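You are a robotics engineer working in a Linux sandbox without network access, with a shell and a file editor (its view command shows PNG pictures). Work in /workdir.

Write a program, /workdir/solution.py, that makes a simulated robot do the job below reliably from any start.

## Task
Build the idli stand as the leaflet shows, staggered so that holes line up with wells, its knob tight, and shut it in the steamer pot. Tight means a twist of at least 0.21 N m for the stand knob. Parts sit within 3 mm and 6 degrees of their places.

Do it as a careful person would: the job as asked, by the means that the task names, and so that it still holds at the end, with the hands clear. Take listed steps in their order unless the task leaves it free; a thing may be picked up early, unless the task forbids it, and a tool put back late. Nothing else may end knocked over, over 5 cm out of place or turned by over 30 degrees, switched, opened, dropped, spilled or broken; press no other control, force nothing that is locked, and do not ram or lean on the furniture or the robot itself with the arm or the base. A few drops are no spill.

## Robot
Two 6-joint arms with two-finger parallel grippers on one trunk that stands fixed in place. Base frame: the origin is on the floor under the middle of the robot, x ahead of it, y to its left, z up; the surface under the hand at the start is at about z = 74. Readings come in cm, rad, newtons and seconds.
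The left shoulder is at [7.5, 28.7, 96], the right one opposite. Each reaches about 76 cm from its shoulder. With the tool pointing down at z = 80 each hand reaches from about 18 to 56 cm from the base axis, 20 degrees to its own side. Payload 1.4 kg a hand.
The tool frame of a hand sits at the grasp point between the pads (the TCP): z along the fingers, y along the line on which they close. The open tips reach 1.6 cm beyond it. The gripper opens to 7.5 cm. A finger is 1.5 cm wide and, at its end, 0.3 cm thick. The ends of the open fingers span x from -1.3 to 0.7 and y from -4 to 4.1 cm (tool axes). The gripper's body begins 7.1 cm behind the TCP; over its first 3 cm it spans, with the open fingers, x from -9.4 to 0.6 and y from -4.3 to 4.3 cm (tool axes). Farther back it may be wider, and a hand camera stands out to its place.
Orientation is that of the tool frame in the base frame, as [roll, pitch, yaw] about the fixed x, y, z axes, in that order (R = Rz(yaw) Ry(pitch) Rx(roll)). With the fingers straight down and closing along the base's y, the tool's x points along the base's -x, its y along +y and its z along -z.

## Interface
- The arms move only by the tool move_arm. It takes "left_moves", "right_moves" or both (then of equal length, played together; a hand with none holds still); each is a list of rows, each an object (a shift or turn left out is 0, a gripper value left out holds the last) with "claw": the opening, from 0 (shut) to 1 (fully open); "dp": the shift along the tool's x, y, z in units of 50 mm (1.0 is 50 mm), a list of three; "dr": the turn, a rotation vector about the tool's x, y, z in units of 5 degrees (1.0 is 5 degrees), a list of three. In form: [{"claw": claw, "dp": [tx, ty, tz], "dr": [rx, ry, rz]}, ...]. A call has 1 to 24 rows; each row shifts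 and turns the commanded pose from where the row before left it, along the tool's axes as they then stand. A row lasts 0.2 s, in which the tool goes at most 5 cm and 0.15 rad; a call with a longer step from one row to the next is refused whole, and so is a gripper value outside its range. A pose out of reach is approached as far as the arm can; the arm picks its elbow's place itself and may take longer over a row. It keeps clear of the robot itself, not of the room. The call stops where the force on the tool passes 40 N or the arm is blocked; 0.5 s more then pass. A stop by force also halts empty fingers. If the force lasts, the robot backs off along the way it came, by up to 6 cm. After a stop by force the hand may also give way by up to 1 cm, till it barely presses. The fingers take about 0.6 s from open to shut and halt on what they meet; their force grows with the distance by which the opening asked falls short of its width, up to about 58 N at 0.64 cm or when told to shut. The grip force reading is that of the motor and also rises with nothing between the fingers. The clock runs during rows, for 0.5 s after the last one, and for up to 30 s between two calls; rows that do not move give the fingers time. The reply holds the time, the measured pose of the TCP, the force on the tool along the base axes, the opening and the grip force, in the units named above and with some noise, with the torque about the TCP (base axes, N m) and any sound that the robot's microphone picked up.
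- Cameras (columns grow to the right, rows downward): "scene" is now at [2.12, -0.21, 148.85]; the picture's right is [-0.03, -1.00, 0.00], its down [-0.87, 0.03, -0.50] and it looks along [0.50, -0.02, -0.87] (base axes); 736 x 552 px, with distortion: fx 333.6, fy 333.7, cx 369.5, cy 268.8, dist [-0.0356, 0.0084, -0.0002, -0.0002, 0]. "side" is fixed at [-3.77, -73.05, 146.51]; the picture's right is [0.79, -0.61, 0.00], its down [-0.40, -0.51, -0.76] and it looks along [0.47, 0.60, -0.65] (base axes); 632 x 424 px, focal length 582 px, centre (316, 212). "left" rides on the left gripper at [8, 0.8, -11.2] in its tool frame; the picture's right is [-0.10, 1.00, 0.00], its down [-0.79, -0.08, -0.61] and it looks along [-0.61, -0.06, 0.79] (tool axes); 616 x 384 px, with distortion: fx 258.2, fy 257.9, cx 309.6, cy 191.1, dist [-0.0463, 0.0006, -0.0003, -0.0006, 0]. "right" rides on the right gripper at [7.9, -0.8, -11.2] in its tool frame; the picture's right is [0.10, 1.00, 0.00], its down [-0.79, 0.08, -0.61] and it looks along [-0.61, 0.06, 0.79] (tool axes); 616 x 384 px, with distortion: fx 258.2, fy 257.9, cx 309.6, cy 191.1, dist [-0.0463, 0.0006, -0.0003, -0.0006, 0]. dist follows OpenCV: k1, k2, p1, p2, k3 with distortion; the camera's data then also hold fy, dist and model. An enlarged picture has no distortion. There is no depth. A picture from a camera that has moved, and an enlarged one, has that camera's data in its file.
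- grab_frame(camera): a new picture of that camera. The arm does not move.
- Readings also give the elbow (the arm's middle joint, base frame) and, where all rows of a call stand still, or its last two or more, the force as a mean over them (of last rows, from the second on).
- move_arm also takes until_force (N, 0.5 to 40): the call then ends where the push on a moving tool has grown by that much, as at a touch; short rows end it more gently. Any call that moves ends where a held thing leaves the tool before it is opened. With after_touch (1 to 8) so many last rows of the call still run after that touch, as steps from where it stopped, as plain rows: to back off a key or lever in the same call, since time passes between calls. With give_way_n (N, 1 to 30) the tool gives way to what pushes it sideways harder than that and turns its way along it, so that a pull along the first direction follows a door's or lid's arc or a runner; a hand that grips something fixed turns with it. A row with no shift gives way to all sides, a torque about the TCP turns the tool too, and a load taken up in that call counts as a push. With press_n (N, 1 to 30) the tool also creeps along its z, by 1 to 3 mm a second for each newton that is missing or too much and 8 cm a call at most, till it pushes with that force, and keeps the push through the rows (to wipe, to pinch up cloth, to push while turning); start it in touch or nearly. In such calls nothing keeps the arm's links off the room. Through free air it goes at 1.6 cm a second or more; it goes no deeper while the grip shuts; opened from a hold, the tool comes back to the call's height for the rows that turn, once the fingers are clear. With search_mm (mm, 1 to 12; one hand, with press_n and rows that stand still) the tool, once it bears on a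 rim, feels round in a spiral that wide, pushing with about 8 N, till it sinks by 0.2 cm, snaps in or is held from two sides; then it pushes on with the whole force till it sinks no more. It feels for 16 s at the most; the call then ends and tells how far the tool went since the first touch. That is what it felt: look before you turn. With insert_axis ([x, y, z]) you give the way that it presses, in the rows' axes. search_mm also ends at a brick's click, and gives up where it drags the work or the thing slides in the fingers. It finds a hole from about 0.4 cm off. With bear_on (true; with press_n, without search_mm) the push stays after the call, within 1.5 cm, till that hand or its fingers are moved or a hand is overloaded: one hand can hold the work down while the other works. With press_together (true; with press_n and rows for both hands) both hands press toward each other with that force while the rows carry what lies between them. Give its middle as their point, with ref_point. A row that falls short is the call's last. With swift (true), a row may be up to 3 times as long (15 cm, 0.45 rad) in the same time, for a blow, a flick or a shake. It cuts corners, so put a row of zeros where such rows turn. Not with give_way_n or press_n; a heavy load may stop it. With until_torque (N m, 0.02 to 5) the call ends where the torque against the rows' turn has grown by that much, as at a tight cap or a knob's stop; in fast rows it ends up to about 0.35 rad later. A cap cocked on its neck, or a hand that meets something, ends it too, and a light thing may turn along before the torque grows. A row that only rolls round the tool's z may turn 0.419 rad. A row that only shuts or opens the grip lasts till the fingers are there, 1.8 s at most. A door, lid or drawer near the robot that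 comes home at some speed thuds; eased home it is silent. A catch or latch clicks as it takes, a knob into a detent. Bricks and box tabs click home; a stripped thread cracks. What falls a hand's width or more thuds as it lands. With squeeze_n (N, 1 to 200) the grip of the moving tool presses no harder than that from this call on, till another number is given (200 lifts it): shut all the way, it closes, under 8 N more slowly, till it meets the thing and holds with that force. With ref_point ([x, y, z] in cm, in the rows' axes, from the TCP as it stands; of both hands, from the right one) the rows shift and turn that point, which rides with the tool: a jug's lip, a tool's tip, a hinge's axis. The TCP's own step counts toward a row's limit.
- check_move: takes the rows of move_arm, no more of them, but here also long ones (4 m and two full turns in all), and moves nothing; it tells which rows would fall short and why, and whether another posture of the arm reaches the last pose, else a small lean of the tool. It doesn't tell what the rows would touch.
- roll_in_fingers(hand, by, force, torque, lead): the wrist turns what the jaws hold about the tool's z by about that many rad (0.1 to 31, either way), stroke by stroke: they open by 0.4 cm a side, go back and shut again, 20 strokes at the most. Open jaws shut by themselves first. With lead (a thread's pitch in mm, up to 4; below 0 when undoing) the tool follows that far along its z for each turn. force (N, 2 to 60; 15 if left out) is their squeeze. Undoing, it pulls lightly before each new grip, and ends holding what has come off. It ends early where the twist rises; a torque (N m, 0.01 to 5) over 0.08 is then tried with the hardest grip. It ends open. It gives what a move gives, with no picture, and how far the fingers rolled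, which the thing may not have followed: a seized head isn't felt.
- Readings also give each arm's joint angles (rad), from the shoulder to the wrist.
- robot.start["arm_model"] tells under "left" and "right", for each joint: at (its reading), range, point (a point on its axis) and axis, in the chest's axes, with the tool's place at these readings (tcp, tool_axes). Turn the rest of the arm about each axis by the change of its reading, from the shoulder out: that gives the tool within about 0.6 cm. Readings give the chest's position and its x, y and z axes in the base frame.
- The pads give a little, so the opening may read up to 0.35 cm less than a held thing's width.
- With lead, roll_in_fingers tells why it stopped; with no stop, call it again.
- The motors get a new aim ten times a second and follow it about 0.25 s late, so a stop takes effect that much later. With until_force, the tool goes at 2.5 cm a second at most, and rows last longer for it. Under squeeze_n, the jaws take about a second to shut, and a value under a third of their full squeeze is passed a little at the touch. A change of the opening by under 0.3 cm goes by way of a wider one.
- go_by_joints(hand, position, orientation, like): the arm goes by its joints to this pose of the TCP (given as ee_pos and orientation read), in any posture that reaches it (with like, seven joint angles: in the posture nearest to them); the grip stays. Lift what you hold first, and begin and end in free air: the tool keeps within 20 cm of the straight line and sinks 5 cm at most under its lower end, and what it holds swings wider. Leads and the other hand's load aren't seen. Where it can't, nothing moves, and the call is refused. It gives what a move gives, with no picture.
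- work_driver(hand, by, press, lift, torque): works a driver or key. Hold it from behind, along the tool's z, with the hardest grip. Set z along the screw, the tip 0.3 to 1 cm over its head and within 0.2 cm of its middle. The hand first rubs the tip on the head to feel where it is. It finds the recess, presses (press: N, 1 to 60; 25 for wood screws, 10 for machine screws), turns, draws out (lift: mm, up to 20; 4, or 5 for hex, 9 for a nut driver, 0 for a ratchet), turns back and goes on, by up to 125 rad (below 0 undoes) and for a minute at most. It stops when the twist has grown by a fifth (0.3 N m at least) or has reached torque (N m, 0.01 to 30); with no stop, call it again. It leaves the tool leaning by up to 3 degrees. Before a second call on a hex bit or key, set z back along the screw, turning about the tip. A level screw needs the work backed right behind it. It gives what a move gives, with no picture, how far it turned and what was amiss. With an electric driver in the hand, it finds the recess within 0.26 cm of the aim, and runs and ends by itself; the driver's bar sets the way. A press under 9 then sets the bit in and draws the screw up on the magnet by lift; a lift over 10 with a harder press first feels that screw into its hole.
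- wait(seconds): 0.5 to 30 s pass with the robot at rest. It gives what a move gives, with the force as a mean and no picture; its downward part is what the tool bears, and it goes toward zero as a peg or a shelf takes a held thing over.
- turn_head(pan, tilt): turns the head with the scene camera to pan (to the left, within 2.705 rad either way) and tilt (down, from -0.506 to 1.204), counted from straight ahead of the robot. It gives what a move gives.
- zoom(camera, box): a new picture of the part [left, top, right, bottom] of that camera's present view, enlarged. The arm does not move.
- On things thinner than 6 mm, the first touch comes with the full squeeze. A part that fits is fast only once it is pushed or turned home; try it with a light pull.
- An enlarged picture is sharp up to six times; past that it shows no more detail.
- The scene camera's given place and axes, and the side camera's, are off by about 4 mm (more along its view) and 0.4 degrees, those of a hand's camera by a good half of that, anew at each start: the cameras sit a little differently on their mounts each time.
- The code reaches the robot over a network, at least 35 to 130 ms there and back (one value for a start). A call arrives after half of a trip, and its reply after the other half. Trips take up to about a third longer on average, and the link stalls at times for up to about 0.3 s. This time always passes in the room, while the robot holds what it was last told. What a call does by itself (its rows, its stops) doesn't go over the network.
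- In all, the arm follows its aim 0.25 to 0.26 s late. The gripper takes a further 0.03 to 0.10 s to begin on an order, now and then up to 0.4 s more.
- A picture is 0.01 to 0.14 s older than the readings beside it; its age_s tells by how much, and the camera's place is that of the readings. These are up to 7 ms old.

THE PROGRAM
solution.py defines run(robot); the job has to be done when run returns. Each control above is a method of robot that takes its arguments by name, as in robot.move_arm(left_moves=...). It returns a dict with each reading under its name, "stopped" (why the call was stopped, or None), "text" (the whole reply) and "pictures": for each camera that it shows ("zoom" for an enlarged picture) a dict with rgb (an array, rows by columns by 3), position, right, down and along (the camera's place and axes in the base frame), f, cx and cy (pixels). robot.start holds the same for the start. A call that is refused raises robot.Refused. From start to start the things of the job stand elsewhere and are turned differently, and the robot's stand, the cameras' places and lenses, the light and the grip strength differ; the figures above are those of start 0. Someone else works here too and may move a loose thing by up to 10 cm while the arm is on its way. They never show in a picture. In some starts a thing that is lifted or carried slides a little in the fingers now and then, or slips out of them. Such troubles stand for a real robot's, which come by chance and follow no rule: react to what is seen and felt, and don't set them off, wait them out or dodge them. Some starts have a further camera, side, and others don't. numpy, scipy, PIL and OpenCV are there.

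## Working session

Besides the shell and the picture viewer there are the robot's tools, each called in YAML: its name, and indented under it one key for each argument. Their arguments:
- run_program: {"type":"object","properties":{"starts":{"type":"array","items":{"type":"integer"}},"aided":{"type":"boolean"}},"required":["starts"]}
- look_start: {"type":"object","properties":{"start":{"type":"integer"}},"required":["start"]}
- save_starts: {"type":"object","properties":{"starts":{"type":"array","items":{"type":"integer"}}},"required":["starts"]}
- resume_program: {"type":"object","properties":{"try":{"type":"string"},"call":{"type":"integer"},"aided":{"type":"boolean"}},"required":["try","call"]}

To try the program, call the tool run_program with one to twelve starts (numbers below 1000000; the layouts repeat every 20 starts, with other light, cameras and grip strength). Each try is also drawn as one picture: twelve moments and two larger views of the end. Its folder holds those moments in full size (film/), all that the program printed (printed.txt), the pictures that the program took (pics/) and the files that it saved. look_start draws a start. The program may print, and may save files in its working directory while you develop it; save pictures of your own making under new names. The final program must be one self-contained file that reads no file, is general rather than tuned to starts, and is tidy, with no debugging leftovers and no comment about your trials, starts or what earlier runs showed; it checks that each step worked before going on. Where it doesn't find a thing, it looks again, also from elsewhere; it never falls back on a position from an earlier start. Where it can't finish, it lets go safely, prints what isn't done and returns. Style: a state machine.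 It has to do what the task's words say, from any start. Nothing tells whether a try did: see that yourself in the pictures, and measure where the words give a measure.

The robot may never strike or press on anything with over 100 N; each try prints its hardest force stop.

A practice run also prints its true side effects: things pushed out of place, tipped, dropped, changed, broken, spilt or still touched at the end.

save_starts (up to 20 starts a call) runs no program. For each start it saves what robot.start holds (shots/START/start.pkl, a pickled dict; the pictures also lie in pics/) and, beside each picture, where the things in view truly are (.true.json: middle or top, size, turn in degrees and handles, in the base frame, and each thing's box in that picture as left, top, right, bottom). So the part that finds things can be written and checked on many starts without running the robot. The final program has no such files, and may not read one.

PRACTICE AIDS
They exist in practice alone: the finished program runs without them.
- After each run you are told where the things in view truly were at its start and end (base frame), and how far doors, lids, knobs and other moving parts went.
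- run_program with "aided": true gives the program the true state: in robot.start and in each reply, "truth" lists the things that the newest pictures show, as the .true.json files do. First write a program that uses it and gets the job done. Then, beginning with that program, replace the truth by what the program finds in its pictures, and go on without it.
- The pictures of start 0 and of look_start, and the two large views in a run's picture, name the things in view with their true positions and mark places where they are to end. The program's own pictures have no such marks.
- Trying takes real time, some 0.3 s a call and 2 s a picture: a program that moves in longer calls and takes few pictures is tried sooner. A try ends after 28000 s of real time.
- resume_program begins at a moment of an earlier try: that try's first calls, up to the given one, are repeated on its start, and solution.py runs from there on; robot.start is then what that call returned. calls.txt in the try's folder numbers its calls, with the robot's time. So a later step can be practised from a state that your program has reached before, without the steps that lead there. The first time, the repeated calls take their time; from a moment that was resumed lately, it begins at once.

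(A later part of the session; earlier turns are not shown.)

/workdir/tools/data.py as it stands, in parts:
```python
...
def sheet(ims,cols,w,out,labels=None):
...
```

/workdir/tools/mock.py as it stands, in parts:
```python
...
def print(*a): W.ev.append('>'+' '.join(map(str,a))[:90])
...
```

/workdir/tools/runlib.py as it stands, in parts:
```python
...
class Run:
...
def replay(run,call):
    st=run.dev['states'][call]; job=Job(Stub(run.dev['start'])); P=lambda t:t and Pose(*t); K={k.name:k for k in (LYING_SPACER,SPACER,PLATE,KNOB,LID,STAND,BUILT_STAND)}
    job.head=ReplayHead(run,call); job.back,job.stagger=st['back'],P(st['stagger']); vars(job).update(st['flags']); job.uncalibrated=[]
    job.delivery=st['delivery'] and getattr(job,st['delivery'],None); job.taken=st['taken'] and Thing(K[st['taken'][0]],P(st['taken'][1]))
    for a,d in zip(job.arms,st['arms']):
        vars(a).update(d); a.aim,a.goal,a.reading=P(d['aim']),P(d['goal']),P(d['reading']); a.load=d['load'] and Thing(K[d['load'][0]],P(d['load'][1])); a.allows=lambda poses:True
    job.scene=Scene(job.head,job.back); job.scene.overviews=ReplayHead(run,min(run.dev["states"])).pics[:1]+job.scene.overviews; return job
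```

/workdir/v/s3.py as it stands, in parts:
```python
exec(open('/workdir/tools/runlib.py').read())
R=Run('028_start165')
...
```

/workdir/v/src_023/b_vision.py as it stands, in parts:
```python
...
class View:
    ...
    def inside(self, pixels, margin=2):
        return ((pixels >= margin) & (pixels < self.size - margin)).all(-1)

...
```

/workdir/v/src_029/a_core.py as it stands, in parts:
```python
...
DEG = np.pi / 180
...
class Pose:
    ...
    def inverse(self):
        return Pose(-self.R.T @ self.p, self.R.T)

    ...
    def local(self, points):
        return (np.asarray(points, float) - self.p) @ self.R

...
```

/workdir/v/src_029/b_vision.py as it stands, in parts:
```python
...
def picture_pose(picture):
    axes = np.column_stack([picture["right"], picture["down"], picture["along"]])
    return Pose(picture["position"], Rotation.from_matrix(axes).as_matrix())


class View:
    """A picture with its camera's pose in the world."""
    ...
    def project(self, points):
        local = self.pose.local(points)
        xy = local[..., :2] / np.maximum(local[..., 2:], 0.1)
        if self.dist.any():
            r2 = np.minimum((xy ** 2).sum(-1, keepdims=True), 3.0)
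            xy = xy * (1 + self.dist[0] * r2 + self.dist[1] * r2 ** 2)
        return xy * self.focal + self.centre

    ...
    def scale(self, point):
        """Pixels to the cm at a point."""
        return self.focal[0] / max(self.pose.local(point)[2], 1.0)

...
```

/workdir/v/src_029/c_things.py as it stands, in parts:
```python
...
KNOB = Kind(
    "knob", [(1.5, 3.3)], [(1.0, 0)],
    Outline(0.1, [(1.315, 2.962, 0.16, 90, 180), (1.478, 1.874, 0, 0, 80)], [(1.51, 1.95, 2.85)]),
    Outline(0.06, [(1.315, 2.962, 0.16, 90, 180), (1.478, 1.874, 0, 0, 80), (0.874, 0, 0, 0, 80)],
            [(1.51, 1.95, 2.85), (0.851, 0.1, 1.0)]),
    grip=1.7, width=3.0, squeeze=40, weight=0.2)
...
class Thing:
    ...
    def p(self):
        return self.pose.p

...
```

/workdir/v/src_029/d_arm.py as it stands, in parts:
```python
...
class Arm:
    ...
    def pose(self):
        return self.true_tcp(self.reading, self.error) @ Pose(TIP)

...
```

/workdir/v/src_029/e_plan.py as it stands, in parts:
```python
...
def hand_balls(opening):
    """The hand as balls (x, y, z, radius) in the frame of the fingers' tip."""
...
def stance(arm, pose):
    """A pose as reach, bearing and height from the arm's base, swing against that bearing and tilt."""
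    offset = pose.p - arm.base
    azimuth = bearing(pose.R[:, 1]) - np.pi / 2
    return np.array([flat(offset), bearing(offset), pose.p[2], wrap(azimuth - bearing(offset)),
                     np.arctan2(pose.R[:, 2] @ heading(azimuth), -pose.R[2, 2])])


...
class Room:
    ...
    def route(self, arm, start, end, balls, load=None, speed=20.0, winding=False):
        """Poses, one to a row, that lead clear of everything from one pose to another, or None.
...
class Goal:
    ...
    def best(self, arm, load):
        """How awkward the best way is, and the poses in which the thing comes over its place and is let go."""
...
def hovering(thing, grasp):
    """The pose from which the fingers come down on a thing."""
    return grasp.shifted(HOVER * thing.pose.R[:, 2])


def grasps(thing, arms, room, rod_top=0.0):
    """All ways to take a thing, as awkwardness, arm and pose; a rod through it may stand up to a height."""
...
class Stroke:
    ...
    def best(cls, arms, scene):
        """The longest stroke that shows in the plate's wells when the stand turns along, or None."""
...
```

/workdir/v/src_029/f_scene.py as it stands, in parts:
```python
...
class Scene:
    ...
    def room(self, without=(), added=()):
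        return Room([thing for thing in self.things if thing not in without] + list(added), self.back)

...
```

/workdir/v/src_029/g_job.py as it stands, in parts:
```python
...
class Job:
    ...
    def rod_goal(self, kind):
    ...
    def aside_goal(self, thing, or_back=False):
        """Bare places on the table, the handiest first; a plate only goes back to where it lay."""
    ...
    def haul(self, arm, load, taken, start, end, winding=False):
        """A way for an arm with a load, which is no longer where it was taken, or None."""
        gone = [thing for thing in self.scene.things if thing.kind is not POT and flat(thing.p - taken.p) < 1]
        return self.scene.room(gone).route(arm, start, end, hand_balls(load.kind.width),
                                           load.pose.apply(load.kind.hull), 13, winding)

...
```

run_program:
  starts: [181,183,187,195,197,184,190,192,193,199,182,198]

```text
start 181: the program ran to its end; ended at 608 s after 600 calls; force stops 0; side effects: none; picture: runs/029_start181/film.png
truly, at the start (base frame, cm): idli stand middle [45.0, -13.8, 82.1], turned -1.0 degrees; spacer sleeve middle [23.2, -13.9, 75.0], turned 116.0 degrees; idli plate middle [32.8, 24.0, 75.5], turned -93.0 degrees; spacer sleeve middle [36.5, -9.0, 75.0], turned -84.0 degrees; idli plate middle [31.8, 6.0, 75.5], turned -68.0 degrees; spacer sleeve middle [29.3, -15.1, 75.0], turned 170.0 degrees; idli plate middle [50.8, 23.1, 75.5], turned -133.0 degrees; spacer sleeve middle [27.2, -40.1, 75.0], turned -3.0 degrees; idli plate middle [49.9, 5.0, 75.5], turned -83.0 degrees; steamer pot middle [49.7, -37.0, 81.8], turned -45.0 degrees; steamer lid middle [33.2, -50.5, 77.8], turned -90.0 degrees; stand knob middle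 [21.2, -31.0, 75.6], turned -94.0 degrees; orange tray middle [29.7, -28.5, 74.5], turned -90.0 degrees; teal tray middle [41.3, 14.5, 74.5], turned -93.0 degrees; leaflet middle [72.3, -13.8, 87.3], turned -90.0 degrees
truly, at the end (base frame, cm): idli stand middle [44.9, -14.0, 82.1], turned -1.0 degrees; spacer sleeve middle [44.8, -14.0, 86.5], turned 36.0 degrees; idli plate middle [44.8, -14.0, 87.6], turned -161.0 degrees; spacer sleeve middle [44.9, -13.9, 76.6], turned -90.0 degrees; idli plate middle [44.8, -14.0, 77.7], turned -100.0 degrees; spacer sleeve middle [44.9, -14.0, 79.9], turned 115.0 degrees; idli plate middle [44.8, -13.9, 84.3], turned 139.0 degrees; spacer sleeve middle [44.8, -14.0, 83.2], turned 90.0 degrees; idli plate middle [44.8, -14.0, 81.0], turned -40.0 degrees; steamer pot middle [49.7, -37.0, 81.8], turned -45.0 degrees; steamer lid middle [35.2, -53.3, 77.8], turned -92.0 degrees; stand knob middle [21.2, -31.0, 75.6], turned -94.0 degrees; orange tray middle [29.7, -28.5, 74.5], turned -90.0 degrees
Looking again: the plate is not where it was.
Looking again: the next part can't be found or reached.
Looking again: the next part can't be found or reached.
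Looking again: the next part can't be found or reached.
Not done: tightening the knob, setting the stand in the pot, shutting the pot.

start 183: the program ran to its end; ended at 986 s after 952 calls; force stops 0; side effects: none; picture: runs/029_start183/film.png
truly, at the start (base frame, cm): idli stand middle [47.3, 3.8, 82.1], turned 5.0 degrees; spacer sleeve middle [37.6, -10.6, 75.0], turned -61.0 degrees; idli plate middle [46.9, 40.0, 75.5], turned -91.0 degrees; spacer sleeve middle [36.1, -22.2, 75.0], turned 161.0 degrees; idli plate middle [46.6, 21.9, 75.5], turned -66.0 degrees; spacer sleeve middle [60.0, 2.3, 75.0], turned -139.0 degrees; idli plate middle [65.0, 39.6, 75.5], turned -131.0 degrees; spacer sleeve middle [43.8, -25.4, 75.0], turned 113.0 degrees; idli plate middle [64.7, 21.6, 75.5], turned -81.0 degrees; steamer pot middle [64.7, -22.0, 81.8], turned -45.0 degrees; steamer lid middle [47.6, -33.8, 78.4], turned -90.0 degrees; stand knob middle [37.2, 3.9, 75.6], turned 168.0 degrees; orange tray middle [44.7, -13.5, 74.5], turned -90.0 degrees; teal tray middle [55.8, 30.8, 74.5], turned -91.0 degrees
truly, at the end (base frame, cm): idli stand middle [64.7, -22.1, 82.5], turned 40.0 degrees; spacer sleeve middle [64.7, -22.0, 80.3], turned -21.0 degrees; idli plate middle [64.7, -22.1, 81.4], turned -144.0 degrees; spacer sleeve middle [64.8, -22.1, 83.6], turned -141.0 degrees; idli plate middle [64.7, -22.1, 78.1], turned -84.0 degrees; spacer sleeve middle [64.7, -22.1, 77.0], turned -96.0 degrees; idli plate middle [64.7, -22.1, 88.0], turned -146.0 degrees; spacer sleeve middle [64.8, -22.1, 86.9], turned -179.0 degrees; idli plate middle [64.7, -22.1, 84.7], turned -85.0 degrees; steamer pot middle [64.7, -22.0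, 81.8], turned -45.0 degrees; steamer lid middle [64.8, -22.0, 92.6], turned -62.0 degrees; stand knob middle [64.7, -22.1, 90.8], turned 130.0 degrees
Looking again: the plate has slipped out of the fingers.
The stand is built, its knob is tight and it is shut in the pot.

start 187: the program ran to its end; ended at 862 s after 694 calls; force stops 0; side effects: none; picture: runs/029_start187/film.png
truly, at the start (base frame, cm): idli stand middle [52.8, -3.6, 82.1], turned 170.0 degrees; spacer sleeve middle [36.1, -29.8, 75.0], turned 49.0 degrees; idli plate middle [35.1, 35.3, 75.5], turned -89.0 degrees; spacer sleeve middle [34.7, -15.2, 75.4], turned 116.0 degrees; idli plate middle [35.5, 17.2, 75.5], turned -64.0 degrees; spacer sleeve middle [31.9, 0.8, 75.0], turned -73.0 degrees; idli plate middle [53.2, 35.6, 75.5], turned -129.0 degrees; spacer sleeve middle [28.8, -6.6, 75.0], turned 179.0 degrees; idli plate middle [53.6, 17.5, 75.5], turned -79.0 degrees; steamer pot middle [54.7, -27.0, 81.8], turned -45.0 degrees; steamer lid middle [38.2, -40.5, 77.8], turned -90.0 degrees; stand knob middle [38.7, -0.1, 75.6], turned -121.0 degrees; orange tray middle [34.7, -18.5, 74.5], turned -90.0 degrees; teal tray middle [44.4, 26.4, 74.5], turned -89.0 degrees
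truly, at the end (base frame, cm): idli stand middle [54.7, -26.9, 82.5], turned -105.0 degrees; spacer sleeve middle [54.7, -27.0, 86.9], turned -126.0 degrees; idli plate middle [54.7, -27.0, 88.0], turned -56.0 degrees; spacer sleeve middle [54.7, -27.0, 83.6], turned -158.0 degrees; idli plate middle [54.7, -27.0, 78.1], turned 6.0 degrees; spacer sleeve middle [54.8, -26.9, 77.0], turned 4.0 degrees; idli plate middle [54.7, -27.0, 84.7], turned -115.0 degrees; spacer sleeve middle [54.7, -27.0, 80.3], turned -134.0 degrees; idli plate middle [54.7, -27.0, 81.4], turned -54.0 degrees; steamer pot middle [54.7, -27.0, 81.8], turned -45.0 degrees; steamer lid middle [54.7, -26.9, 92.6], turned -69.0 degrees; stand knob middle [54.7, -26.9, 90.8], turned -92.0 degrees; teal tray middle [44.4, 26.4, 74.5], turned -89.0 degrees
Looking again: the plate is not where it was.
The stand is built, its knob is tight and it is shut in the pot.

start 195: the program ran to its end; ended at 796 s after 664 calls; force stops 0; side effects: none; picture: runs/029_start195/film.png
truly, at the start (base frame, cm): idli stand middle [39.9, -11.8, 82.1], turned 173.0 degrees; spacer sleeve middle [19.7, -9.4, 75.0], turned -114.0 degrees; idli plate middle [25.0, 24.4, 75.5], turned -90.0 degrees; spacer sleeve middle [48.8, -19.2, 75.0], turned -85.0 degrees; idli plate middle [25.1, 6.3, 75.5], turned -65.0 degrees; spacer sleeve middle [53.1, -15.5, 75.0], turned 144.0 degrees; idli plate middle [43.1, 24.4, 75.5], turned -130.0 degrees; spacer sleeve middle [29.2, -16.3, 75.0], turned -158.0 degrees; idli plate middle [43.2, 6.3, 75.5], turned -80.0 degrees; steamer pot middle [44.7, -37.0, 81.8], turned -45.0 degrees; steamer lid middle [28.2, -50.5, 77.8], turned -90.0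 degrees; stand knob middle [22.8, -15.6, 75.6], turned 46.0 degrees; teal tray middle [34.1, 15.3, 74.5], turned -90.0 degrees; orange tray middle [23.7, -29.9, 74.5], turned -91.0 degrees; leaflet middle [67.1, -14.1, 87.3], turned -90.0 degrees; paste cup middle [64.7, 16.5, 77.6], turned -90.0 degrees
truly, at the end (base frame, cm): idli stand middle [44.6, -36.9, 82.5], turned 77.0 degrees; spacer sleeve middle [44.5, -37.0, 83.6], turned -111.0 degrees; idli plate middle [44.6, -36.9, 88.0], turned 91.0 degrees; spacer sleeve middle [44.5, -36.9, 77.0], turned -167.0 degrees; idli plate middle [44.6, -36.9, 84.7], turned 150.0 degrees; spacer sleeve middle [44.6, -37.0, 80.3], turned 55.0 degrees; idli plate middle [44.6, -36.9, 81.4], turned 91.0 degrees; spacer sleeve middle [44.6, -36.9, 86.9], turned 56.0 degrees; idli plate middle [44.6, -36.9, 78.1], turned 151.0 degrees; steamer pot middle [44.7, -37.0, 81.8], turned -45.0 degrees; steamer lid middle [44.6, -36.9, 92.6], turned -29.0 degrees; stand knob middle [44.6, -36.9, 90.8], turned -41.0 degrees; orange tray middle [23.7, -29.9, 74.5], turned -91.0 degrees
Looking again: the built stand has slipped out of the fingers.
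The stand is built, its knob is tight and it is shut in the pot.

start 197: the program ran to its end; ended at 775 s after 634 calls; force stops 0; side effects: none; picture: runs/029_start197/film.png
truly, at the start (base frame, cm): idli stand middle [47.1, -11.0, 82.1], turned -77.0 degrees; spacer sleeve middle [27.6, -26.1, 75.0], turned 148.0 degrees; idli plate middle [38.1, 27.2, 75.5], turned -91.0 degrees; spacer sleeve middle [33.5, -4.6, 75.0], turned -133.0 degrees; idli plate middle [37.7, 9.1, 75.5], turned -66.0 degrees; spacer sleeve middle [36.6, -9.0, 75.0], turned 144.0 degrees; idli plate middle [56.2, 26.7, 75.5], turned -131.0 degrees; spacer sleeve middle [31.8, -11.6, 75.0], turned 46.0 degrees; idli plate middle [55.7, 8.6, 75.5], turned -81.0 degrees; steamer pot middle [54.7, -37.0, 81.8], turned -45.0 degrees; steamer lid middle [38.2, -50.5, 77.8], turned -90.0 degrees; stand knob middle [26.8, -18.9, 75.6], turned -142.0 degrees; orange tray middle [34.7, -28.5, 74.5], turned -90.0 degrees; teal tray middle [46.9, 17.9, 74.5], turned -91.0 degrees
truly, at the end (base frame, cm): idli stand middle [54.8, -37.0, 82.5], turned -48.0 degrees; spacer sleeve middle [54.8, -37.1, 86.9], turned 144.0 degrees; idli plate middle [54.7, -36.9, 81.4], turned -126.0 degrees; spacer sleeve middle [54.8, -37.1, 77.0], turned -123.0 degrees; idli plate middle [54.8, -37.0, 78.1], turned -65.0 degrees; spacer sleeve middle [54.8, -37.1, 80.3], turned 172.0 degrees; idli plate middle [54.8, -37.0, 84.7], turned 173.0 degrees; spacer sleeve middle [54.8, -37.1, 83.6], turned 64.0 degrees; idli plate middle [54.7, -37.0, 88.0], turned -128.0 degrees; steamer pot middle [54.7, -37.0, 81.8], turned -45.0 degrees; steamer lid middle [54.7, -37.0, 92.6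], turned -52.0 degrees; stand knob middle [54.8, -37.0, 90.8], turned 150.0 degrees; orange tray middle [34.7, -28.5, 74.5], turned -90.0 degrees
The stand is built, its knob is tight and it is shut in the pot.

start 184: the program ran to its end; ended at 907 s after 761 calls; force stops 0; side effects: none; picture: runs/029_start184/film.png
truly, at the start (base frame, cm): idli stand middle [44.1, -4.9, 82.1], turned -90.0 degrees; spacer sleeve middle [56.1, -3.8, 75.0], turned -36.0 degrees; idli plate middle [31.0, 31.9, 75.5], turned -90.0 degrees; spacer sleeve middle [33.6, -5.7, 75.0], turned 133.0 degrees; idli plate middle [31.0, 13.8, 75.5], turned -65.0 degrees; spacer sleeve middle [27.9, -31.4, 75.0], turned -114.0 degrees; idli plate middle [49.1, 31.9, 75.5], turned -130.0 degrees; idli plate middle [49.1, 13.8, 75.5], turned -80.0 degrees; steamer pot middle [49.7, -27.0, 81.8], turned -45.0 degrees; steamer lid middle [33.2, -40.5, 77.8], turned -90.0 degrees; stand knob middle [23.4, -8.9, 75.6], turned 53.0 degrees; orange tray middle [29.7, -18.5, 74.5], turned -90.0 degrees; teal tray middle [40.1, 22.9, 74.5], turned -90.0 degrees; leaflet middle [72.4, -2.7, 87.3], turned -87.0 degrees
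truly, at the end (base frame, cm): idli stand middle [49.9, -26.9, 82.5], turned -42.0 degrees; spacer sleeve middle [49.8, -26.9, 77.0], turned 5.0 degrees; idli plate middle [49.8, -26.9, 88.0], turned -109.0 degrees; spacer sleeve middle [49.9, -27.0, 80.3], turned 171.0 degrees; idli plate middle [49.9, -27.0, 78.1], turned -46.0 degrees; spacer sleeve middle [49.8, -26.9, 86.9], turned 27.0 degrees; idli plate middle [49.8, -26.9, 81.4], turned -107.0 degrees; idli plate middle [49.8, -26.9, 84.7], turned -48.0 degrees; steamer pot middle [49.7, -27.0, 81.8], turned -45.0 degrees; steamer lid middle [49.6, -27.0, 92.6], turned -80.0 degrees; stand knob middle [49.9, -26.9, 90.8], turned 109.0 degrees; orange tray middle [29.7, -18.5, 74.5], turned -90.0 degrees
Looking again: the plate is not where it was.
The stand is built, its knob is tight and it is shut in the pot.

start 190: the program ran to its end; ended at 810 s after 730 calls; force stops 0; side effects: none; picture: runs/029_start190/film.png
truly, at the start (base frame, cm): idli stand middle [49.3, -1.7, 82.1], turned -84.0 degrees; spacer sleeve middle [28.1, -25.5, 75.0], turned 114.0 degrees; idli plate middle [35.9, 34.8, 75.5], turned -88.0 degrees; spacer sleeve middle [33.2, 3.0, 75.0], turned -136.0 degrees; idli plate middle [36.6, 16.8, 75.5], turned -63.0 degrees; spacer sleeve middle [31.8, -6.3, 75.0], turned -102.0 degrees; idli plate middle [54.0, 35.5, 75.5], turned -128.0 degrees; spacer sleeve middle [35.8, -1.4, 75.0], turned -179.0 degrees; idli plate middle [54.7, 17.4, 75.5], turned -78.0 degrees; steamer pot middle [54.7, -27.0, 81.8], turned -45.0 degrees; steamer lid middle [38.2, -40.5, 77.8], turned -90.0 degrees; stand knob middle [31.5, -32.0, 75.6], turned 126.0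 degrees; orange tray middle [34.7, -18.5, 74.5], turned -90.0 degrees; teal tray middle [45.3, 26.1, 74.5], turned -88.0 degrees
truly, at the end (base frame, cm): idli stand middle [54.6, -26.9, 82.5], turned 179.0 degrees; spacer sleeve middle [54.6, -26.9, 86.9], turned -24.0 degrees; idli plate middle [54.6, -26.9, 88.0], turned 101.0 degrees; spacer sleeve middle [54.6, -26.9, 83.6], turned 133.0 degrees; idli plate middle [54.6, -26.9, 84.7], turned 162.0 degrees; spacer sleeve middle [54.5, -26.9, 77.0], turned 180.0 degrees; idli plate middle [54.6, -26.9, 81.4], turned 102.0 degrees; spacer sleeve middle [54.5, -26.9, 80.3], turned 94.0 degrees; idli plate middle [54.6, -26.9, 78.1], turned 163.0 degrees; steamer pot middle [54.7, -27.0, 81.8], turned -45.0 degrees; steamer lid middle [54.6, -27.0, 92.6], turned -55.0 degrees; stand knob middle [54.6, -26.9, 90.8], turned 96.0 degrees
The stand is built, its knob is tight and it is shut in the pot.

start 192: the program ran to its end; ended at 893 s after 788 calls; force stops 0; side effects: none; picture: runs/029_start192/film.png
truly, at the start (base frame, cm): idli stand middle [35.5, 8.7, 82.1], turned 83.0 degrees; spacer sleeve middle [33.7, -20.6, 75.0], turned 26.0 degrees; idli plate middle [37.9, 45.3, 75.5], turned -91.0 degrees; spacer sleeve middle [26.2, 5.7, 75.0], turned 74.0 degrees; idli plate middle [37.7, 27.2, 75.5], turned -66.0 degrees; spacer sleeve middle [26.4, -5.9, 75.0], turned 161.0 degrees; idli plate middle [56.0, 45.1, 75.5], turned -131.0 degrees; spacer sleeve middle [54.3, 2.3, 75.0], turned -155.0 degrees; idli plate middle [55.8, 27.0, 75.5], turned -81.0 degrees; steamer pot middle [54.7, -17.0, 81.8], turned -45.0 degrees; steamer lid middle [37.6, -29.0, 78.4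], turned -93.0 degrees; stand knob middle [26.4, 1.7, 75.6], turned -1.0 degrees; orange tray middle [34.7, -8.5, 74.5], turned -90.0 degrees; teal tray middle [46.8, 36.2, 74.5], turned -91.0 degrees
truly, at the end (base frame, cm): idli stand middle [54.9, -17.0, 82.5], turned -29.0 degrees; spacer sleeve middle [54.8, -17.0, 86.9], turned -71.0 degrees; idli plate middle [54.8, -17.0, 81.4], turned 77.0 degrees; spacer sleeve middle [54.9, -16.9, 77.0], turned 19.0 degrees; idli plate middle [54.9, -17.0, 88.0], turned -164.0 degrees; spacer sleeve middle [54.9, -16.9, 80.3], turned 97.0 degrees; idli plate middle [54.9, -17.0, 78.1], turned 17.0 degrees; spacer sleeve middle [54.8, -17.0, 83.6], turned 96.0 degrees; idli plate middle [54.9, -17.0, 84.7], turned 137.0 degrees; steamer pot middle [54.7, -17.0, 81.8], turned -45.0 degrees; steamer lid middle [54.6, -17.0, 92.6], turned -68.0 degrees; stand knob middle [54.9, -17.0, 90.8], turned 178.0 degrees; teal tray middle [46.8, 36.2, 74.5], turned -91.0 degrees
Looking again: the plate has slipped out of the fingers.
Looking again: the plate has slipped out of the fingers.
The stand is built, its knob is tight and it is shut in the pot.

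start 193: the program ran to its end; ended at 819 s after 750 calls; force stops 0; side effects: none; picture: runs/029_start193/film.png
truly, at the start (base frame, cm): idli stand middle [48.1, -9.3, 82.1], turned -91.0 degrees; idli plate middle [37.4, 32.1, 75.5], turned -93.0 degrees; spacer sleeve middle [61.1, -10.7, 75.0], turned -146.0 degrees; idli plate middle [36.6, 14.0, 75.5], turned -68.0 degrees; spacer sleeve middle [33.7, -4.6, 75.0], turned -162.0 degrees; idli plate middle [55.8, 38.0, 75.5], turned 101.0 degrees; spacer sleeve middle [38.3, -10.1, 75.0], turned 89.0 degrees; idli plate middle [54.6, 13.1, 75.5], turned -83.0 degrees; steamer pot middle [54.7, -32.0, 81.8], turned -45.0 degrees; steamer lid middle [36.3, -45.1, 77.8], turned -88.0 degrees; stand knob middle [26.8, -17.7, 75.6], turned 45.0 degrees; orange tray middle [34.7, -23.5, 74.5], turned -90.0 degrees; teal tray middle [46.0, 22.6, 74.5], turned -93.0 degrees; leaflet middle [76.2, -8.5, 87.3], turned -90.0 degrees
truly, at the end (base frame, cm): idli stand middle [54.7, -31.8, 82.5], turned -60.0 degrees; idli plate middle [54.6, -31.8, 81.4], turned -127.0 degrees; idli plate middle [54.6, -31.8, 78.1], turned -66.0 degrees; spacer sleeve middle [54.7, -31.9, 83.6], turned -148.0 degrees; idli plate middle [54.7, -31.8, 88.0], turned 111.0 degrees; spacer sleeve middle [54.7, -31.8, 86.9], turned 142.0 degrees; idli plate middle [54.6, -31.8, 84.7], turned -68.0 degrees; steamer pot middle [54.7, -32.0, 81.8], turned -45.0 degrees; steamer lid middle [54.8, -31.9, 92.6], turned -65.0 degrees; stand knob middle [54.7, -31.8, 90.8], turned -18.0 degrees; orange tray middle [34.7, -23.5, 74.5], turned -90.0 degrees
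The stand is built, its knob is tight and it is shut in the pot.

start 199: the program ran to its end; ended at 804 s after 634 calls; force stops 0; side effects: none; picture: runs/029_start199/film.png
truly, at the start (base frame, cm): idli stand middle [47.1, -8.3, 82.1], turned 160.0 degrees; spacer sleeve middle [35.1, -11.3, 75.0], turned 2.0 degrees; idli plate middle [30.2, 29.5, 75.5], turned -88.0 degrees; idli plate middle [30.9, 11.4, 75.5], turned -63.0 degrees; spacer sleeve middle [34.4, -3.9, 75.0], turned -41.0 degrees; idli plate middle [48.3, 30.2, 75.5], turned -128.0 degrees; spacer sleeve middle [29.2, -20.2, 75.4], turned -155.0 degrees; idli plate middle [49.0, 12.1, 75.5], turned -78.0 degrees; steamer pot middle [49.7, -32.0, 81.8], turned -45.0 degrees; steamer lid middle [33.2, -45.5, 77.8], turned -90.0 degrees; stand knob middle [27.3, -11.5, 75.6], turned 111.0 degrees; orange tray middle [28.6, -24.1, 74.5], turned -91.0 degrees; teal tray middle [39.6, 20.8, 74.5], turned -88.0 degrees
truly, at the end (base frame, cm): idli stand middle [49.7, -32.0, 82.5], turned -134.0 degrees; spacer sleeve middle [49.7, -31.9, 80.3], turned 47.0 degrees; idli plate middle [49.7, -31.9, 88.0], turned -92.0 degrees; idli plate middle [49.7, -32.0, 78.1], turned -30.0 degrees; spacer sleeve middle [49.7, -31.9, 77.0], turned 10.0 degrees; idli plate middle [49.7, -32.0, 81.4], turned -91.0 degrees; spacer sleeve middle [49.7, -31.9, 86.9], turned -114.0 degrees; idli plate middle [49.7, -32.0, 84.7], turned -31.0 degrees; steamer pot middle [49.7, -32.0, 81.8], turned -45.0 degrees; steamer lid middle [49.6, -31.9, 92.6], turned -49.0 degrees; stand knob middle [49.7, -32.0, 90.8], turned 76.0 degrees; orange tray middle [28.6, -24.1, 74.5], turned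 -91.0 degrees
The stand is built, its knob is tight and it is shut in the pot.

start 182: the program ran to its end; ended at 908 s after 766 calls; force stops 0; side effects: none; picture: runs/029_start182/film.png
truly, at the start (base frame, cm): idli stand middle [47.9, -14.3, 82.1], turned 173.0 degrees; spacer sleeve middle [24.0, -8.5, 75.0], turned 149.0 degrees; idli plate middle [32.1, 24.4, 75.5], turned -92.0 degrees; spacer sleeve middle [25.9, -19.0, 75.0], turned 74.0 degrees; idli plate middle [31.4, 6.3, 75.5], turned -67.0 degrees; spacer sleeve middle [35.5, -10.8, 75.0], turned 166.0 degrees; idli plate middle [57.2, 30.5, 75.4], turned -98.0 degrees; spacer sleeve middle [38.3, -6.2, 75.0], turned -99.0 degrees; idli plate middle [49.5, 5.6, 75.5], turned -82.0 degrees; steamer pot middle [49.7, -37.0, 81.8], turned -45.0 degrees; steamer lid middle [33.2, -50.5, 77.8], turned -90.0 degrees; stand knob middle [37.6, -18.6, 75.6], turned 156.0 degrees; orange tray middle [28.2, -30.3, 74.5], turned -92.0 degrees; teal tray middle [40.8, 15.0, 74.5], turned -92.0 degrees; leaflet middle [72.1, -14.1, 87.3], turned -89.0 degrees
truly, at the end (base frame, cm): idli stand middle [49.7, -37.0, 82.5], turned -150.0 degrees; spacer sleeve middle [49.6, -37.0, 83.6], turned 125.0 degrees; idli plate middle [49.6, -37.0, 84.7], turned -96.0 degrees; spacer sleeve middle [49.7, -37.0, 86.9], turned 55.0 degrees; idli plate middle [49.6, -37.0, 78.1], turned -95.0 degrees; spacer sleeve middle [49.6, -37.0, 80.3], turned 173.0 degrees; idli plate middle [49.7, -37.1, 88.0], turned -157.0 degrees; spacer sleeve middle [49.7, -37.1, 77.0], turned -78.0 degrees; idli plate middle [49.6, -37.1, 81.4], turned -36.0 degrees; steamer pot middle [49.7, -37.0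, 81.8], turned -45.0 degrees; steamer lid middle [49.6, -37.0, 92.6], turned -47.0 degrees; stand knob middle [49.7, -37.0, 90.8], turned 153.0 degrees; orange tray middle [28.2, -30.3, 74.5], turned -92.0 degrees
Looking again: the fingers have not closed on the plate.
The stand is built, its knob is tight and it is shut in the pot.

start 198: the program ran to its end; ended at 741 s after 1025 calls; force stops 0; side effects: none; picture: runs/029_start198/film.png
truly, at the start (base frame, cm): idli stand middle [48.7, -14.0, 82.1], turned -90.0 degrees; spacer sleeve middle [35.6, -8.8, 75.0], turned -139.0 degrees; idli plate middle [37.7, 25.7, 75.5], turned -92.0 degrees; spacer sleeve middle [62.2, -11.1, 75.0], turned 110.0 degrees; idli plate middle [37.1, 7.6, 75.5], turned -67.0 degrees; spacer sleeve middle [57.4, -4.5, 75.0], turned -9.0 degrees; idli plate middle [55.8, 25.1, 75.5], turned -132.0 degrees; spacer sleeve middle [28.5, -15.9, 75.0], turned -47.0 degrees; idli plate middle [55.2, 7.0, 75.5], turned -82.0 degrees; steamer pot middle [54.7, -37.0, 81.8], turned -45.0 degrees; steamer lid middle [38.2, -50.5, 77.8], turned -90.0 degrees; stand knob middle [31.5, -30.3, 76.0], turned 42.0 degrees; orange tray middle [34.7, -28.5, 74.5], turned -90.0 degrees; teal tray middle [46.5, 16.4, 74.5], turned -92.0 degrees; leaflet middle [76.9, -13.1, 87.3], turned -89.0 degrees
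truly, at the end (base frame, cm): idli stand middle [48.5, -14.1, 82.1], turned -90.0 degrees; spacer sleeve middle [48.5, -14.1, 83.2], turned -142.0 degrees; idli plate middle [48.4, -14.1, 87.6], turned -158.0 degrees; spacer sleeve middle [48.4, -14.1, 79.9], turned 174.0 degrees; idli plate middle [48.5, -14.1, 77.7], turned -97.0 degrees; spacer sleeve middle [48.6, -14.0, 76.6], turned 1.0 degrees; idli plate middle [48.4, -14.1, 84.3], turned -98.0 degrees; spacer sleeve middle [48.5, -14.2, 86.5], turned -102.0 degrees; idli plate middle [48.5, -14.1, 81.0], turned -38.0 degrees; steamer pot middle [54.7, -37.0, 81.8], turned -45.0 degrees; steamer lid middle [39.8, -60.4, 77.8], turned -100.0 degrees; stand knob middle [37.5, -30.2, 75.7], turned 85.0 degrees; orange tray middle [33.9, -28.8, 74.5], turned -85.0 degrees
Looking again: the plate has slipped out of the fingers.
Looking again: the plate has slipped out of the fingers.
Looking again: the next part can't be found or reached.
Looking again: the next part can't be found or reached.
Looking again: the next part can't be found or reached.
Looking again: the next part can't be found or reached.
Not done: tightening the knob, setting the stand in the pot, shutting the pot.
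```

```bash
cd /workdir; for n in 181 198; do grep -n "^== \|^    scene\|^    [a-z ]* \[.*->\|^       knob\|^       lid\|REFUSED\|  !" runs/029_start$n/log.txt | cut -c1-150 | awk '{k=$0; sub(/^[0-9]+:/,"",k); if(k!=p)print; p=k}' | tail -42; echo; done
```

```text
257:== pick call 272 t 272 real 667 cpu 38
258:    plate [50.2  23.66 75.42] left [44.59 -8.19 75.82 30.04 39.89] -> thread
262:== recover call 275 t 280 real 679 cpu 38 the plate is not where it was
265:== look call 276 t 282 real 681 cpu 38
267:    scene tiers 2 top_spacer True covered False plates 2 spacers 1 knob True
270:== pick call 290 t 287 real 720 cpu 42
271:    plate [47.87 21.81 75.36] left [ 42.6  -11.12  75.76  45.06  39.96] -> thread
280:== thread call 297 t 302 real 738 cpu 42
310:== look call 312 t 320 real 783 cpu 43
312:    scene tiers 3 top_spacer False covered False plates 1 spacers 1 knob True
314:== pick call 326 t 326 real 818 cpu 46
315:    spacer [ 22.45 -13.25  74.2 ] right [23.49 45.61 75.3  59.94 47.02] -> thread
324:== thread call 332 t 344 real 839 cpu 46
354:== look call 349 t 361 real 882 cpu 47
356:    scene tiers 3 top_spacer True covered False plates 1 spacers 0 knob True
358:== pick call 361 t 365 real 911 cpu 49
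359:    plate [32.16 24.64 75.4 ] right [60.53 64.4  75.8  30.03 39.98] -> thread
368:== thread call 370 t 384 real 937 cpu 50
398:== look call 385 t 401 real 973 cpu 51
400:    scene tiers 4 top_spacer False covered False plates 0 spacers 0 knob True
402:== pick call 396 t 406 real 1004 cpu 54
403:    lid [ 32.45 -49.85  73.93] right [ 32.92 -36.94  79.93   0.06  32.77] -> set_aside
412:== look call 402 t 417 real 1016 cpu 54
415:    scene tiers 4 top_spacer False covered False plates 0 spacers 0 knob True
417:== set_aside call 412 t 420 real 1039 cpu 55
425:== look call 419 t 431 real 1056 cpu 55
427:    scene tiers 4 top_spacer False covered False plates 0 spacers 0 knob True
429:       lid [ 34.5  -52.62  73.91] yaw 0 lean 0.4
430:== search call 429 t 434 real 1076 cpu 57
431:    scene tiers 4 top_spacer False covered False plates 0 spacers 0 knob True
455:== recover call 480 t 492 real 1198 cpu 63 the next part can't be found or reached
456:== look call 480 t 492 real 1198 cpu 63
458:    scene tiers 4 top_spacer False covered False plates 0 spacers 0 knob True
460:== search call 489 t 492 real 1217 cpu 65
461:    scene tiers 4 top_spacer False covered False plates 0 spacers 0 knob True
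485:== recover call 540 t 550 real 1338 cpu 71 the next part can't be found or reached
486:== look call 540 t 550 real 1338 cpu 71
488:    scene tiers 4 top_spacer False covered False plates 0 spacers 0 knob True
490:== search call 549 t 550 real 1357 cpu 73
491:    scene tiers 4 top_spacer False covered False plates 0 spacers 0 knob True
515:== recover call 600 t 608 real 1468 cpu 78 the next part can't be found or reached
516:== give_up call 600 t 608 real 1468 cpu 78

323:== pick call 334 t 334 real 843 cpu 44
324:    plate [ 36.47 -23.57  75.63] right [ 30.83  12.36  76.02 -45.38  17.5 ] -> thread
333:== thread call 341 t 348 real 860 cpu 44
363:== look call 357 t 366 real 907 cpu 45
365:    scene tiers 3 top_spacer False covered False plates 1 spacers 1 knob False
367:== pick call 374 t 370 real 946 cpu 49
368:    lid [ 38.55 -49.68  73.9 ] right [ 38.19 -31.23  79.9    0.05  54.83] -> set_aside
377:== look call 381 t 384 real 963 cpu 49
380:    scene tiers 3 top_spacer False covered False plates 1 spacers 1 knob False
382:== set_aside call 397 t 388 real 998 cpu 51
390:== look call 405 t 402 real 1017 cpu 51
392:    scene tiers 3 top_spacer False covered False plates 1 spacers 1 knob False
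394:       lid [ 40.18 -59.58  73.9 ] yaw 0 lean 0.3
395:== search call 421 t 405 real 1054 cpu 53
396:    scene tiers 3 top_spacer False covered False plates 1 spacers 1 knob False
420:== recover call 547 t 471 real 1262 cpu 62 the next part can't be found or reached
421:== look call 547 t 471 real 1262 cpu 62
423:    scene tiers 3 top_spacer False covered False plates 1 spacers 1 knob False
425:== pick call 563 t 471 real 1294 cpu 65
426:    spacer [ 28.65 -15.02  74.19] right [27.09 33.37 75.29 45.1  40.01] -> thread
435:== thread call 570 t 488 real 1314 cpu 66
472:== look call 592 t 508 real 1361 cpu 66
474:    scene tiers 3 top_spacer True covered False plates 1 spacers 0 knob False
476:== pick call 609 t 512 real 1397 cpu 69
477:    plate [37.98 26.51 75.41] left [32.18 -6.22 75.81 29.98 47.09] -> thread
486:== thread call 615 t 525 real 1411 cpu 69
522:== look call 633 t 544 real 1460 cpu 70
524:    scene tiers 4 top_spacer False covered False plates 0 spacers 0 knob False
526:== search call 648 t 551 real 1492 cpu 72
527:    scene tiers 4 top_spacer False covered False plates 0 spacers 0 knob False
551:== recover call 768 t 615 real 1682 cpu 80 the next part can't be found or reached
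552:== look call 768 t 615 real 1682 cpu 80
554:    scene tiers 4 top_spacer False covered False plates 0 spacers 0 knob False
556:== search call 781 t 615 real 1704 cpu 82
557:    scene tiers 4 top_spacer False covered False plates 0 spacers 0 knob False
581:== recover call 896 t 678 real 1874 cpu 90 the next part can't be found or reached
582:== look call 896 t 678 real 1874 cpu 90
584:    scene tiers 4 top_spacer False covered False plates 0 spacers 0 knob False
586:== search call 910 t 678 real 1896 cpu 92
587:    scene tiers 4 top_spacer False covered False plates 0 spacers 0 knob False
611:== recover call 1025 t 741 real 2075 cpu 99 the next part can't be found or reached
612:== give_up call 1025 t 741 real 2075 cpu 99
```

View /workdir/runs/029_start198/film.png

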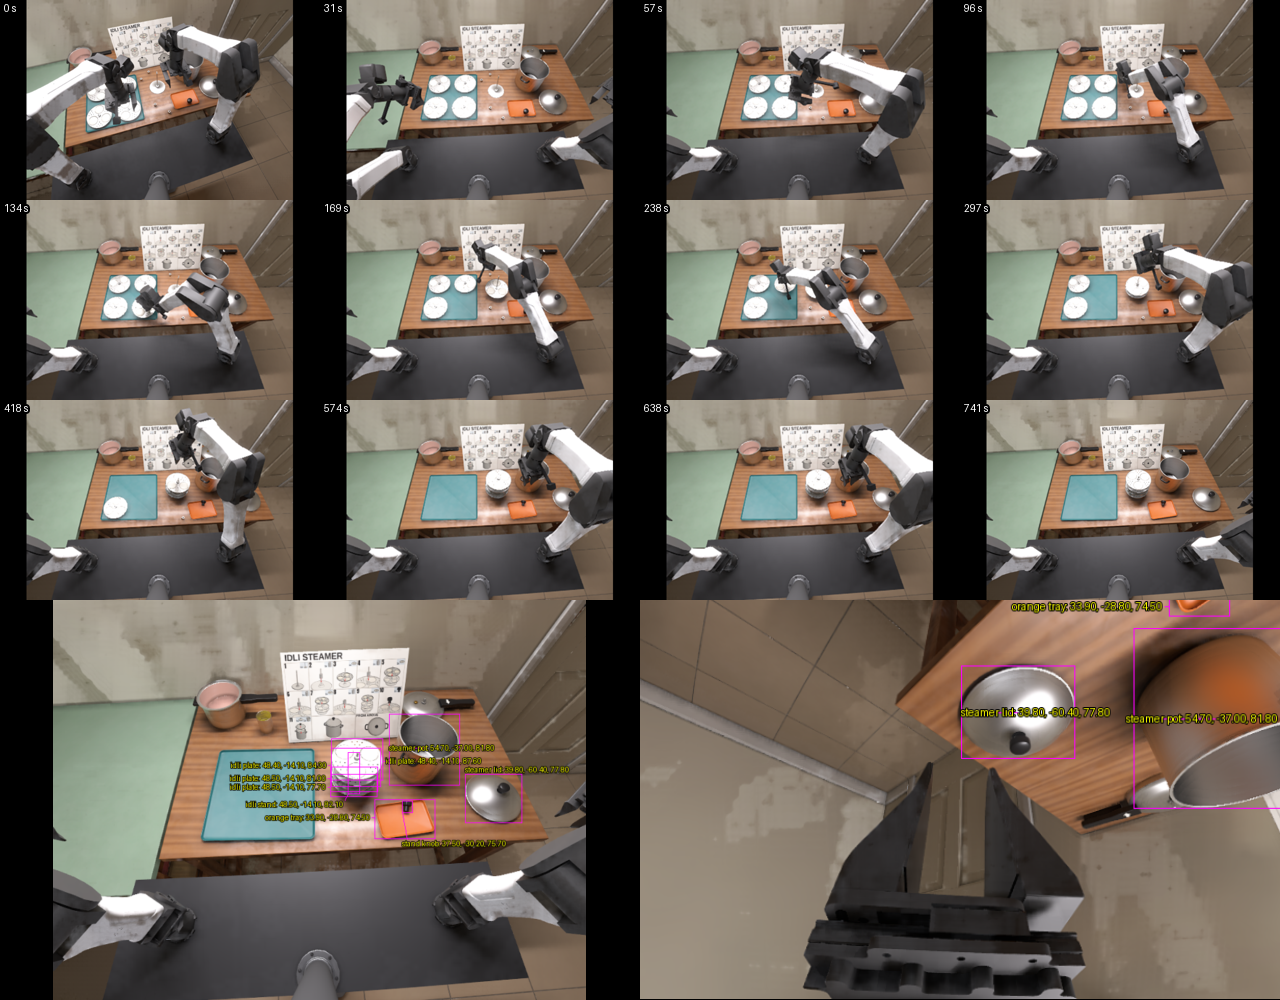

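```bash
cd /workdir && cat > v/s5.py <<'EOF'
exec(open('/workdir/tools/runlib.py').read())
np.set_printoptions(precision=2,suppress=True,linewidth=200)
R=Run('029_start181'); c=sorted(R.dev['states'])[-1]; j=replay(R,c); sc=j.scene; print(sc.knob.p,[a.base for a in j.arms],[a.error[6:9] for a in j.arms])
G=list(grasps(sc.knob,j.arms,sc.room([sc.knob])))
print(len(G))
for name,goal in (('rod',j.rod_goal(KNOB)),('aside',j.aside_goal(sc.knob))):
  for cost,arm,g in sorted(G,key=lambda g:g[0])[:8]:
    load=Thing(KNOB,g.inverse()@sc.knob.pose); b=goal.best(arm,load); hov=hovering(sc.knob,g)
    print(name,'%.1f'%cost,arm.side,stance(arm,g)*[1,1/DEG,1,1/DEG,1/DEG],'goal %.1f'%b[0],'to',[bool(sc.room().route(arm,arm.goal,hov,hand_balls(KNOB.opening),winding=w)) for w in (False,True)],
      b[1] and [bool(j.haul(arm,load,sc.knob,hov,b[1]@load.pose.inverse(),w)) for w in (False,True)])
R=Run('029_start198'); ims=[];lab=[]
P=np.array([37.5,-30.2,75.7])
for c,f in R.files.items():
    if c>768:
        js=json.load(open(R.d+'/pics/'+f[:-3]+'json')); js['rgb']=cv2.imread(R.d+'/pics/'+f)[...,::-1]; v=View(js,picture_pose(js))
        if v.scale(P)>15 and v.inside(v.project(P),30) and v.pose.local(P)[2]>0 and len(ims)<12:
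            x,y=v.project(P).astype(int); r=int(5*v.scale(P)); im=js['rgb'][max(y-r,0):y+r,max(x-r,0):x+r]; ims.append(im); lab.append('%d z%.0f'%(c,v.pose.p[2]))
sheet(ims,6,250,'v/a.png',lab)
EOF
python3 v/s5.py; grep -n "slipped" -B8 -A22 runs/029_start198/log.txt | grep -v "fit\|settle\|bear" | cut -c1-160 | head -60
```

```text
[ 20.46 -30.21  74.2 ] [array([ 6.01, 29.99, 95.99]), array([  6.01, -30.01,  95.99])] [array([-0.75,  0.51, -0.07]), array([-2.09,  0.67,  0.04])]
0
185-    slide 205 [55.94 26.01 76.68] lag [-0.   -0.06  0.08 -0.05 -0.11 -0.05] F [0.6 0.1 1.1] T [0.03 0.04 0.04]
186-    slide 206 [55.8  25.85 75.61] lag [ 0.14  0.09  0.15  0.01 -0.15  0.04] F [1.2 0.2 1.2] T [ 0.04  0.09 -0.02]
188-    grip 208 opening 1.68 [55.87 26.   75.69] lag [ 0.06 -0.05  0.07  0.01 -0.01 -0.05] F [-0.2 -0.1  0. ] T [0.03 0.   0.01]
190-== thread call 209 t 214 real 497 cpu 28
191-    slide 210 [55.89 25.97 78.88] lag [ 0.05 -0.02 -0.1  -0.01  0.07  0.15] F [ 0.3  0.2 -3.6] T [-0.02 -0.04  0.02]
192-  ! 211 move_arm stopped in row 9 (left hand): the held thing left the tool; the commanded pose is now the measured one ['stopped in row 9 (left hand): the 
193:== recover call 211 t 218 real 504 cpu 28 the plate has slipped out of the fingers
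195-    release 212 opening 4.50 [56.5  25.36 93.49] lag [ 0.09  0.09  0.14  0.06 -0.11  0.02] F [ 0.3  0.4 -1.1] T [-0.02 -0.02  0.02]
196-== look call 212 t 220 real 507 cpu 28
197-    state at call 214
198-    scene tiers 1 top_spacer True covered False plates 3 spacers 2 knob True
199-       plate [ 48.76 -13.26  77.59] yaw 53 lean 0.2
200-== pick call 228 t 225 real 549 cpu 31
201-    plate [55.5   7.85 75.39] right [ 62.32  37.39  75.79 -29.99  47.1 ] -> thread
204-    sight plate [55.34  7.99 75.44] off [-0.16  0.13  0.06] 
205-    slide 233 [55.37  8.03 76.99] lag [ 0.   -0.04 -0.14 -0.2   0.06  0.22] F [1.4 0.7 1.7] T [-0.08  0.07 -0.01]
206-    slide 234 [55.24  7.8  75.63] lag [ 0.12  0.19  0.21  0.15 -0.32 -0.12] F [-1.4 -0.5  0.7] T [-0.03  0.01 -0.02]
208-    grip 236 opening 1.70 [55.34  8.01 75.78] lag [ 0.02 -0.02  0.06  0.02 -0.13  0.26] F [1.8 1.9 1.3] T [-0.01  0.1   0.06]
210-== thread call 237 t 244 real 572 cpu 32
211-    slide 238 [55.37  8.03 78.83] lag [-0.01 -0.04  0.05  0.01 -0.05 -0.08] F [-0.4 -0.3 -2.9] T [ 0.07 -0.01  0.04]
--
306-    slide 315 [ 48.83 -13.23  94.01] lag [-0.07 -0.05 -0.1   0.03  0.18  0.12] F [-1.6  1.1 -1.7] T [ 0.01  0.01 -0.01]
310-    track True [ 48.64 -13.31  92.91] yaw -66 lean 1.1 
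311-    rod [ 48.66 -13.38  90.3 ] off [ 0.  0. -0.] [ 60.84 -45.36  93.91 -12.38  46.94] 
312-    lined [0.01 0.02 2.61]
313-  ! 317 move_arm stopped in row 1 (left hand): the held thing left the tool; the commanded pose is now the measured one ['stopped in row 1 (left hand): the 
314:== recover call 317 t 325 real 803 cpu 41 the plate has slipped out of the fingers
316-    release 318 opening 4.52 [ 49.08 -13.54  94.34] lag [ 0.04 -0.06  0.06  0.02 -0.12  0.01] F [ 0.5 -0.6  0.8] T [ 0.01 -0.01  0.  ]
317-== look call 318 t 327 real 805 cpu 41
318-    state at call 321
319-    scene tiers 2 top_spacer True covered False plates 2 spacers 1 knob True
320-       plate [ 48.79 -13.23  80.91] yaw -8 lean 0.1
321-       plate [ 36.47 -23.57  75.63] yaw -22 lean 5.9
322-    fallen? [('plate', '[ 36.47 -23.57  75.63] yaw -22 lean 5.9')]
323-== pick call 334 t 334 real 843 cpu 44
324-    plate [ 36.47 -23.57  75.63] right [ 30.83  12.36  76.02 -45.38  17.5 ] -> thread
327-    sight plate [ 36.09 -23.7   76.03] off [-0.39 -0.13  0.4 ] 
328-    slide 338 [ 35.83 -23.57  77.39] lag [-0.1   0.    0.03 -0.03 -0.32 -0.02] F [0.1 0.3 1.1] T [0.   0.04 0.03]
329-    slide 339 [ 35.81 -23.61  76.32] lag [-0.04  0.09  0.1  -0.12 -0.25  0.07] F [ 0.3 -0.4  1.3] T [ 0.    0.05 -0.04]
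331-    grip 340 opening 1.72 [ 35.85 -23.56  76.26] lag [-0.09  0.05  0.17 -0.    0.03  0.04] F [ 0.6 -0.8  1.7] T [-0.01  0.09 -0.02]
333-== thread call 341 t 348 real 860 cpu 44
334-    slide 342 [ 35.76 -23.51  79.88] lag [-0.   -0.    0.02 -0.25  0.01 -0.13] F [ 0.4  0.3 -4.2] T [ 0.02 -0.08  0.01]
```

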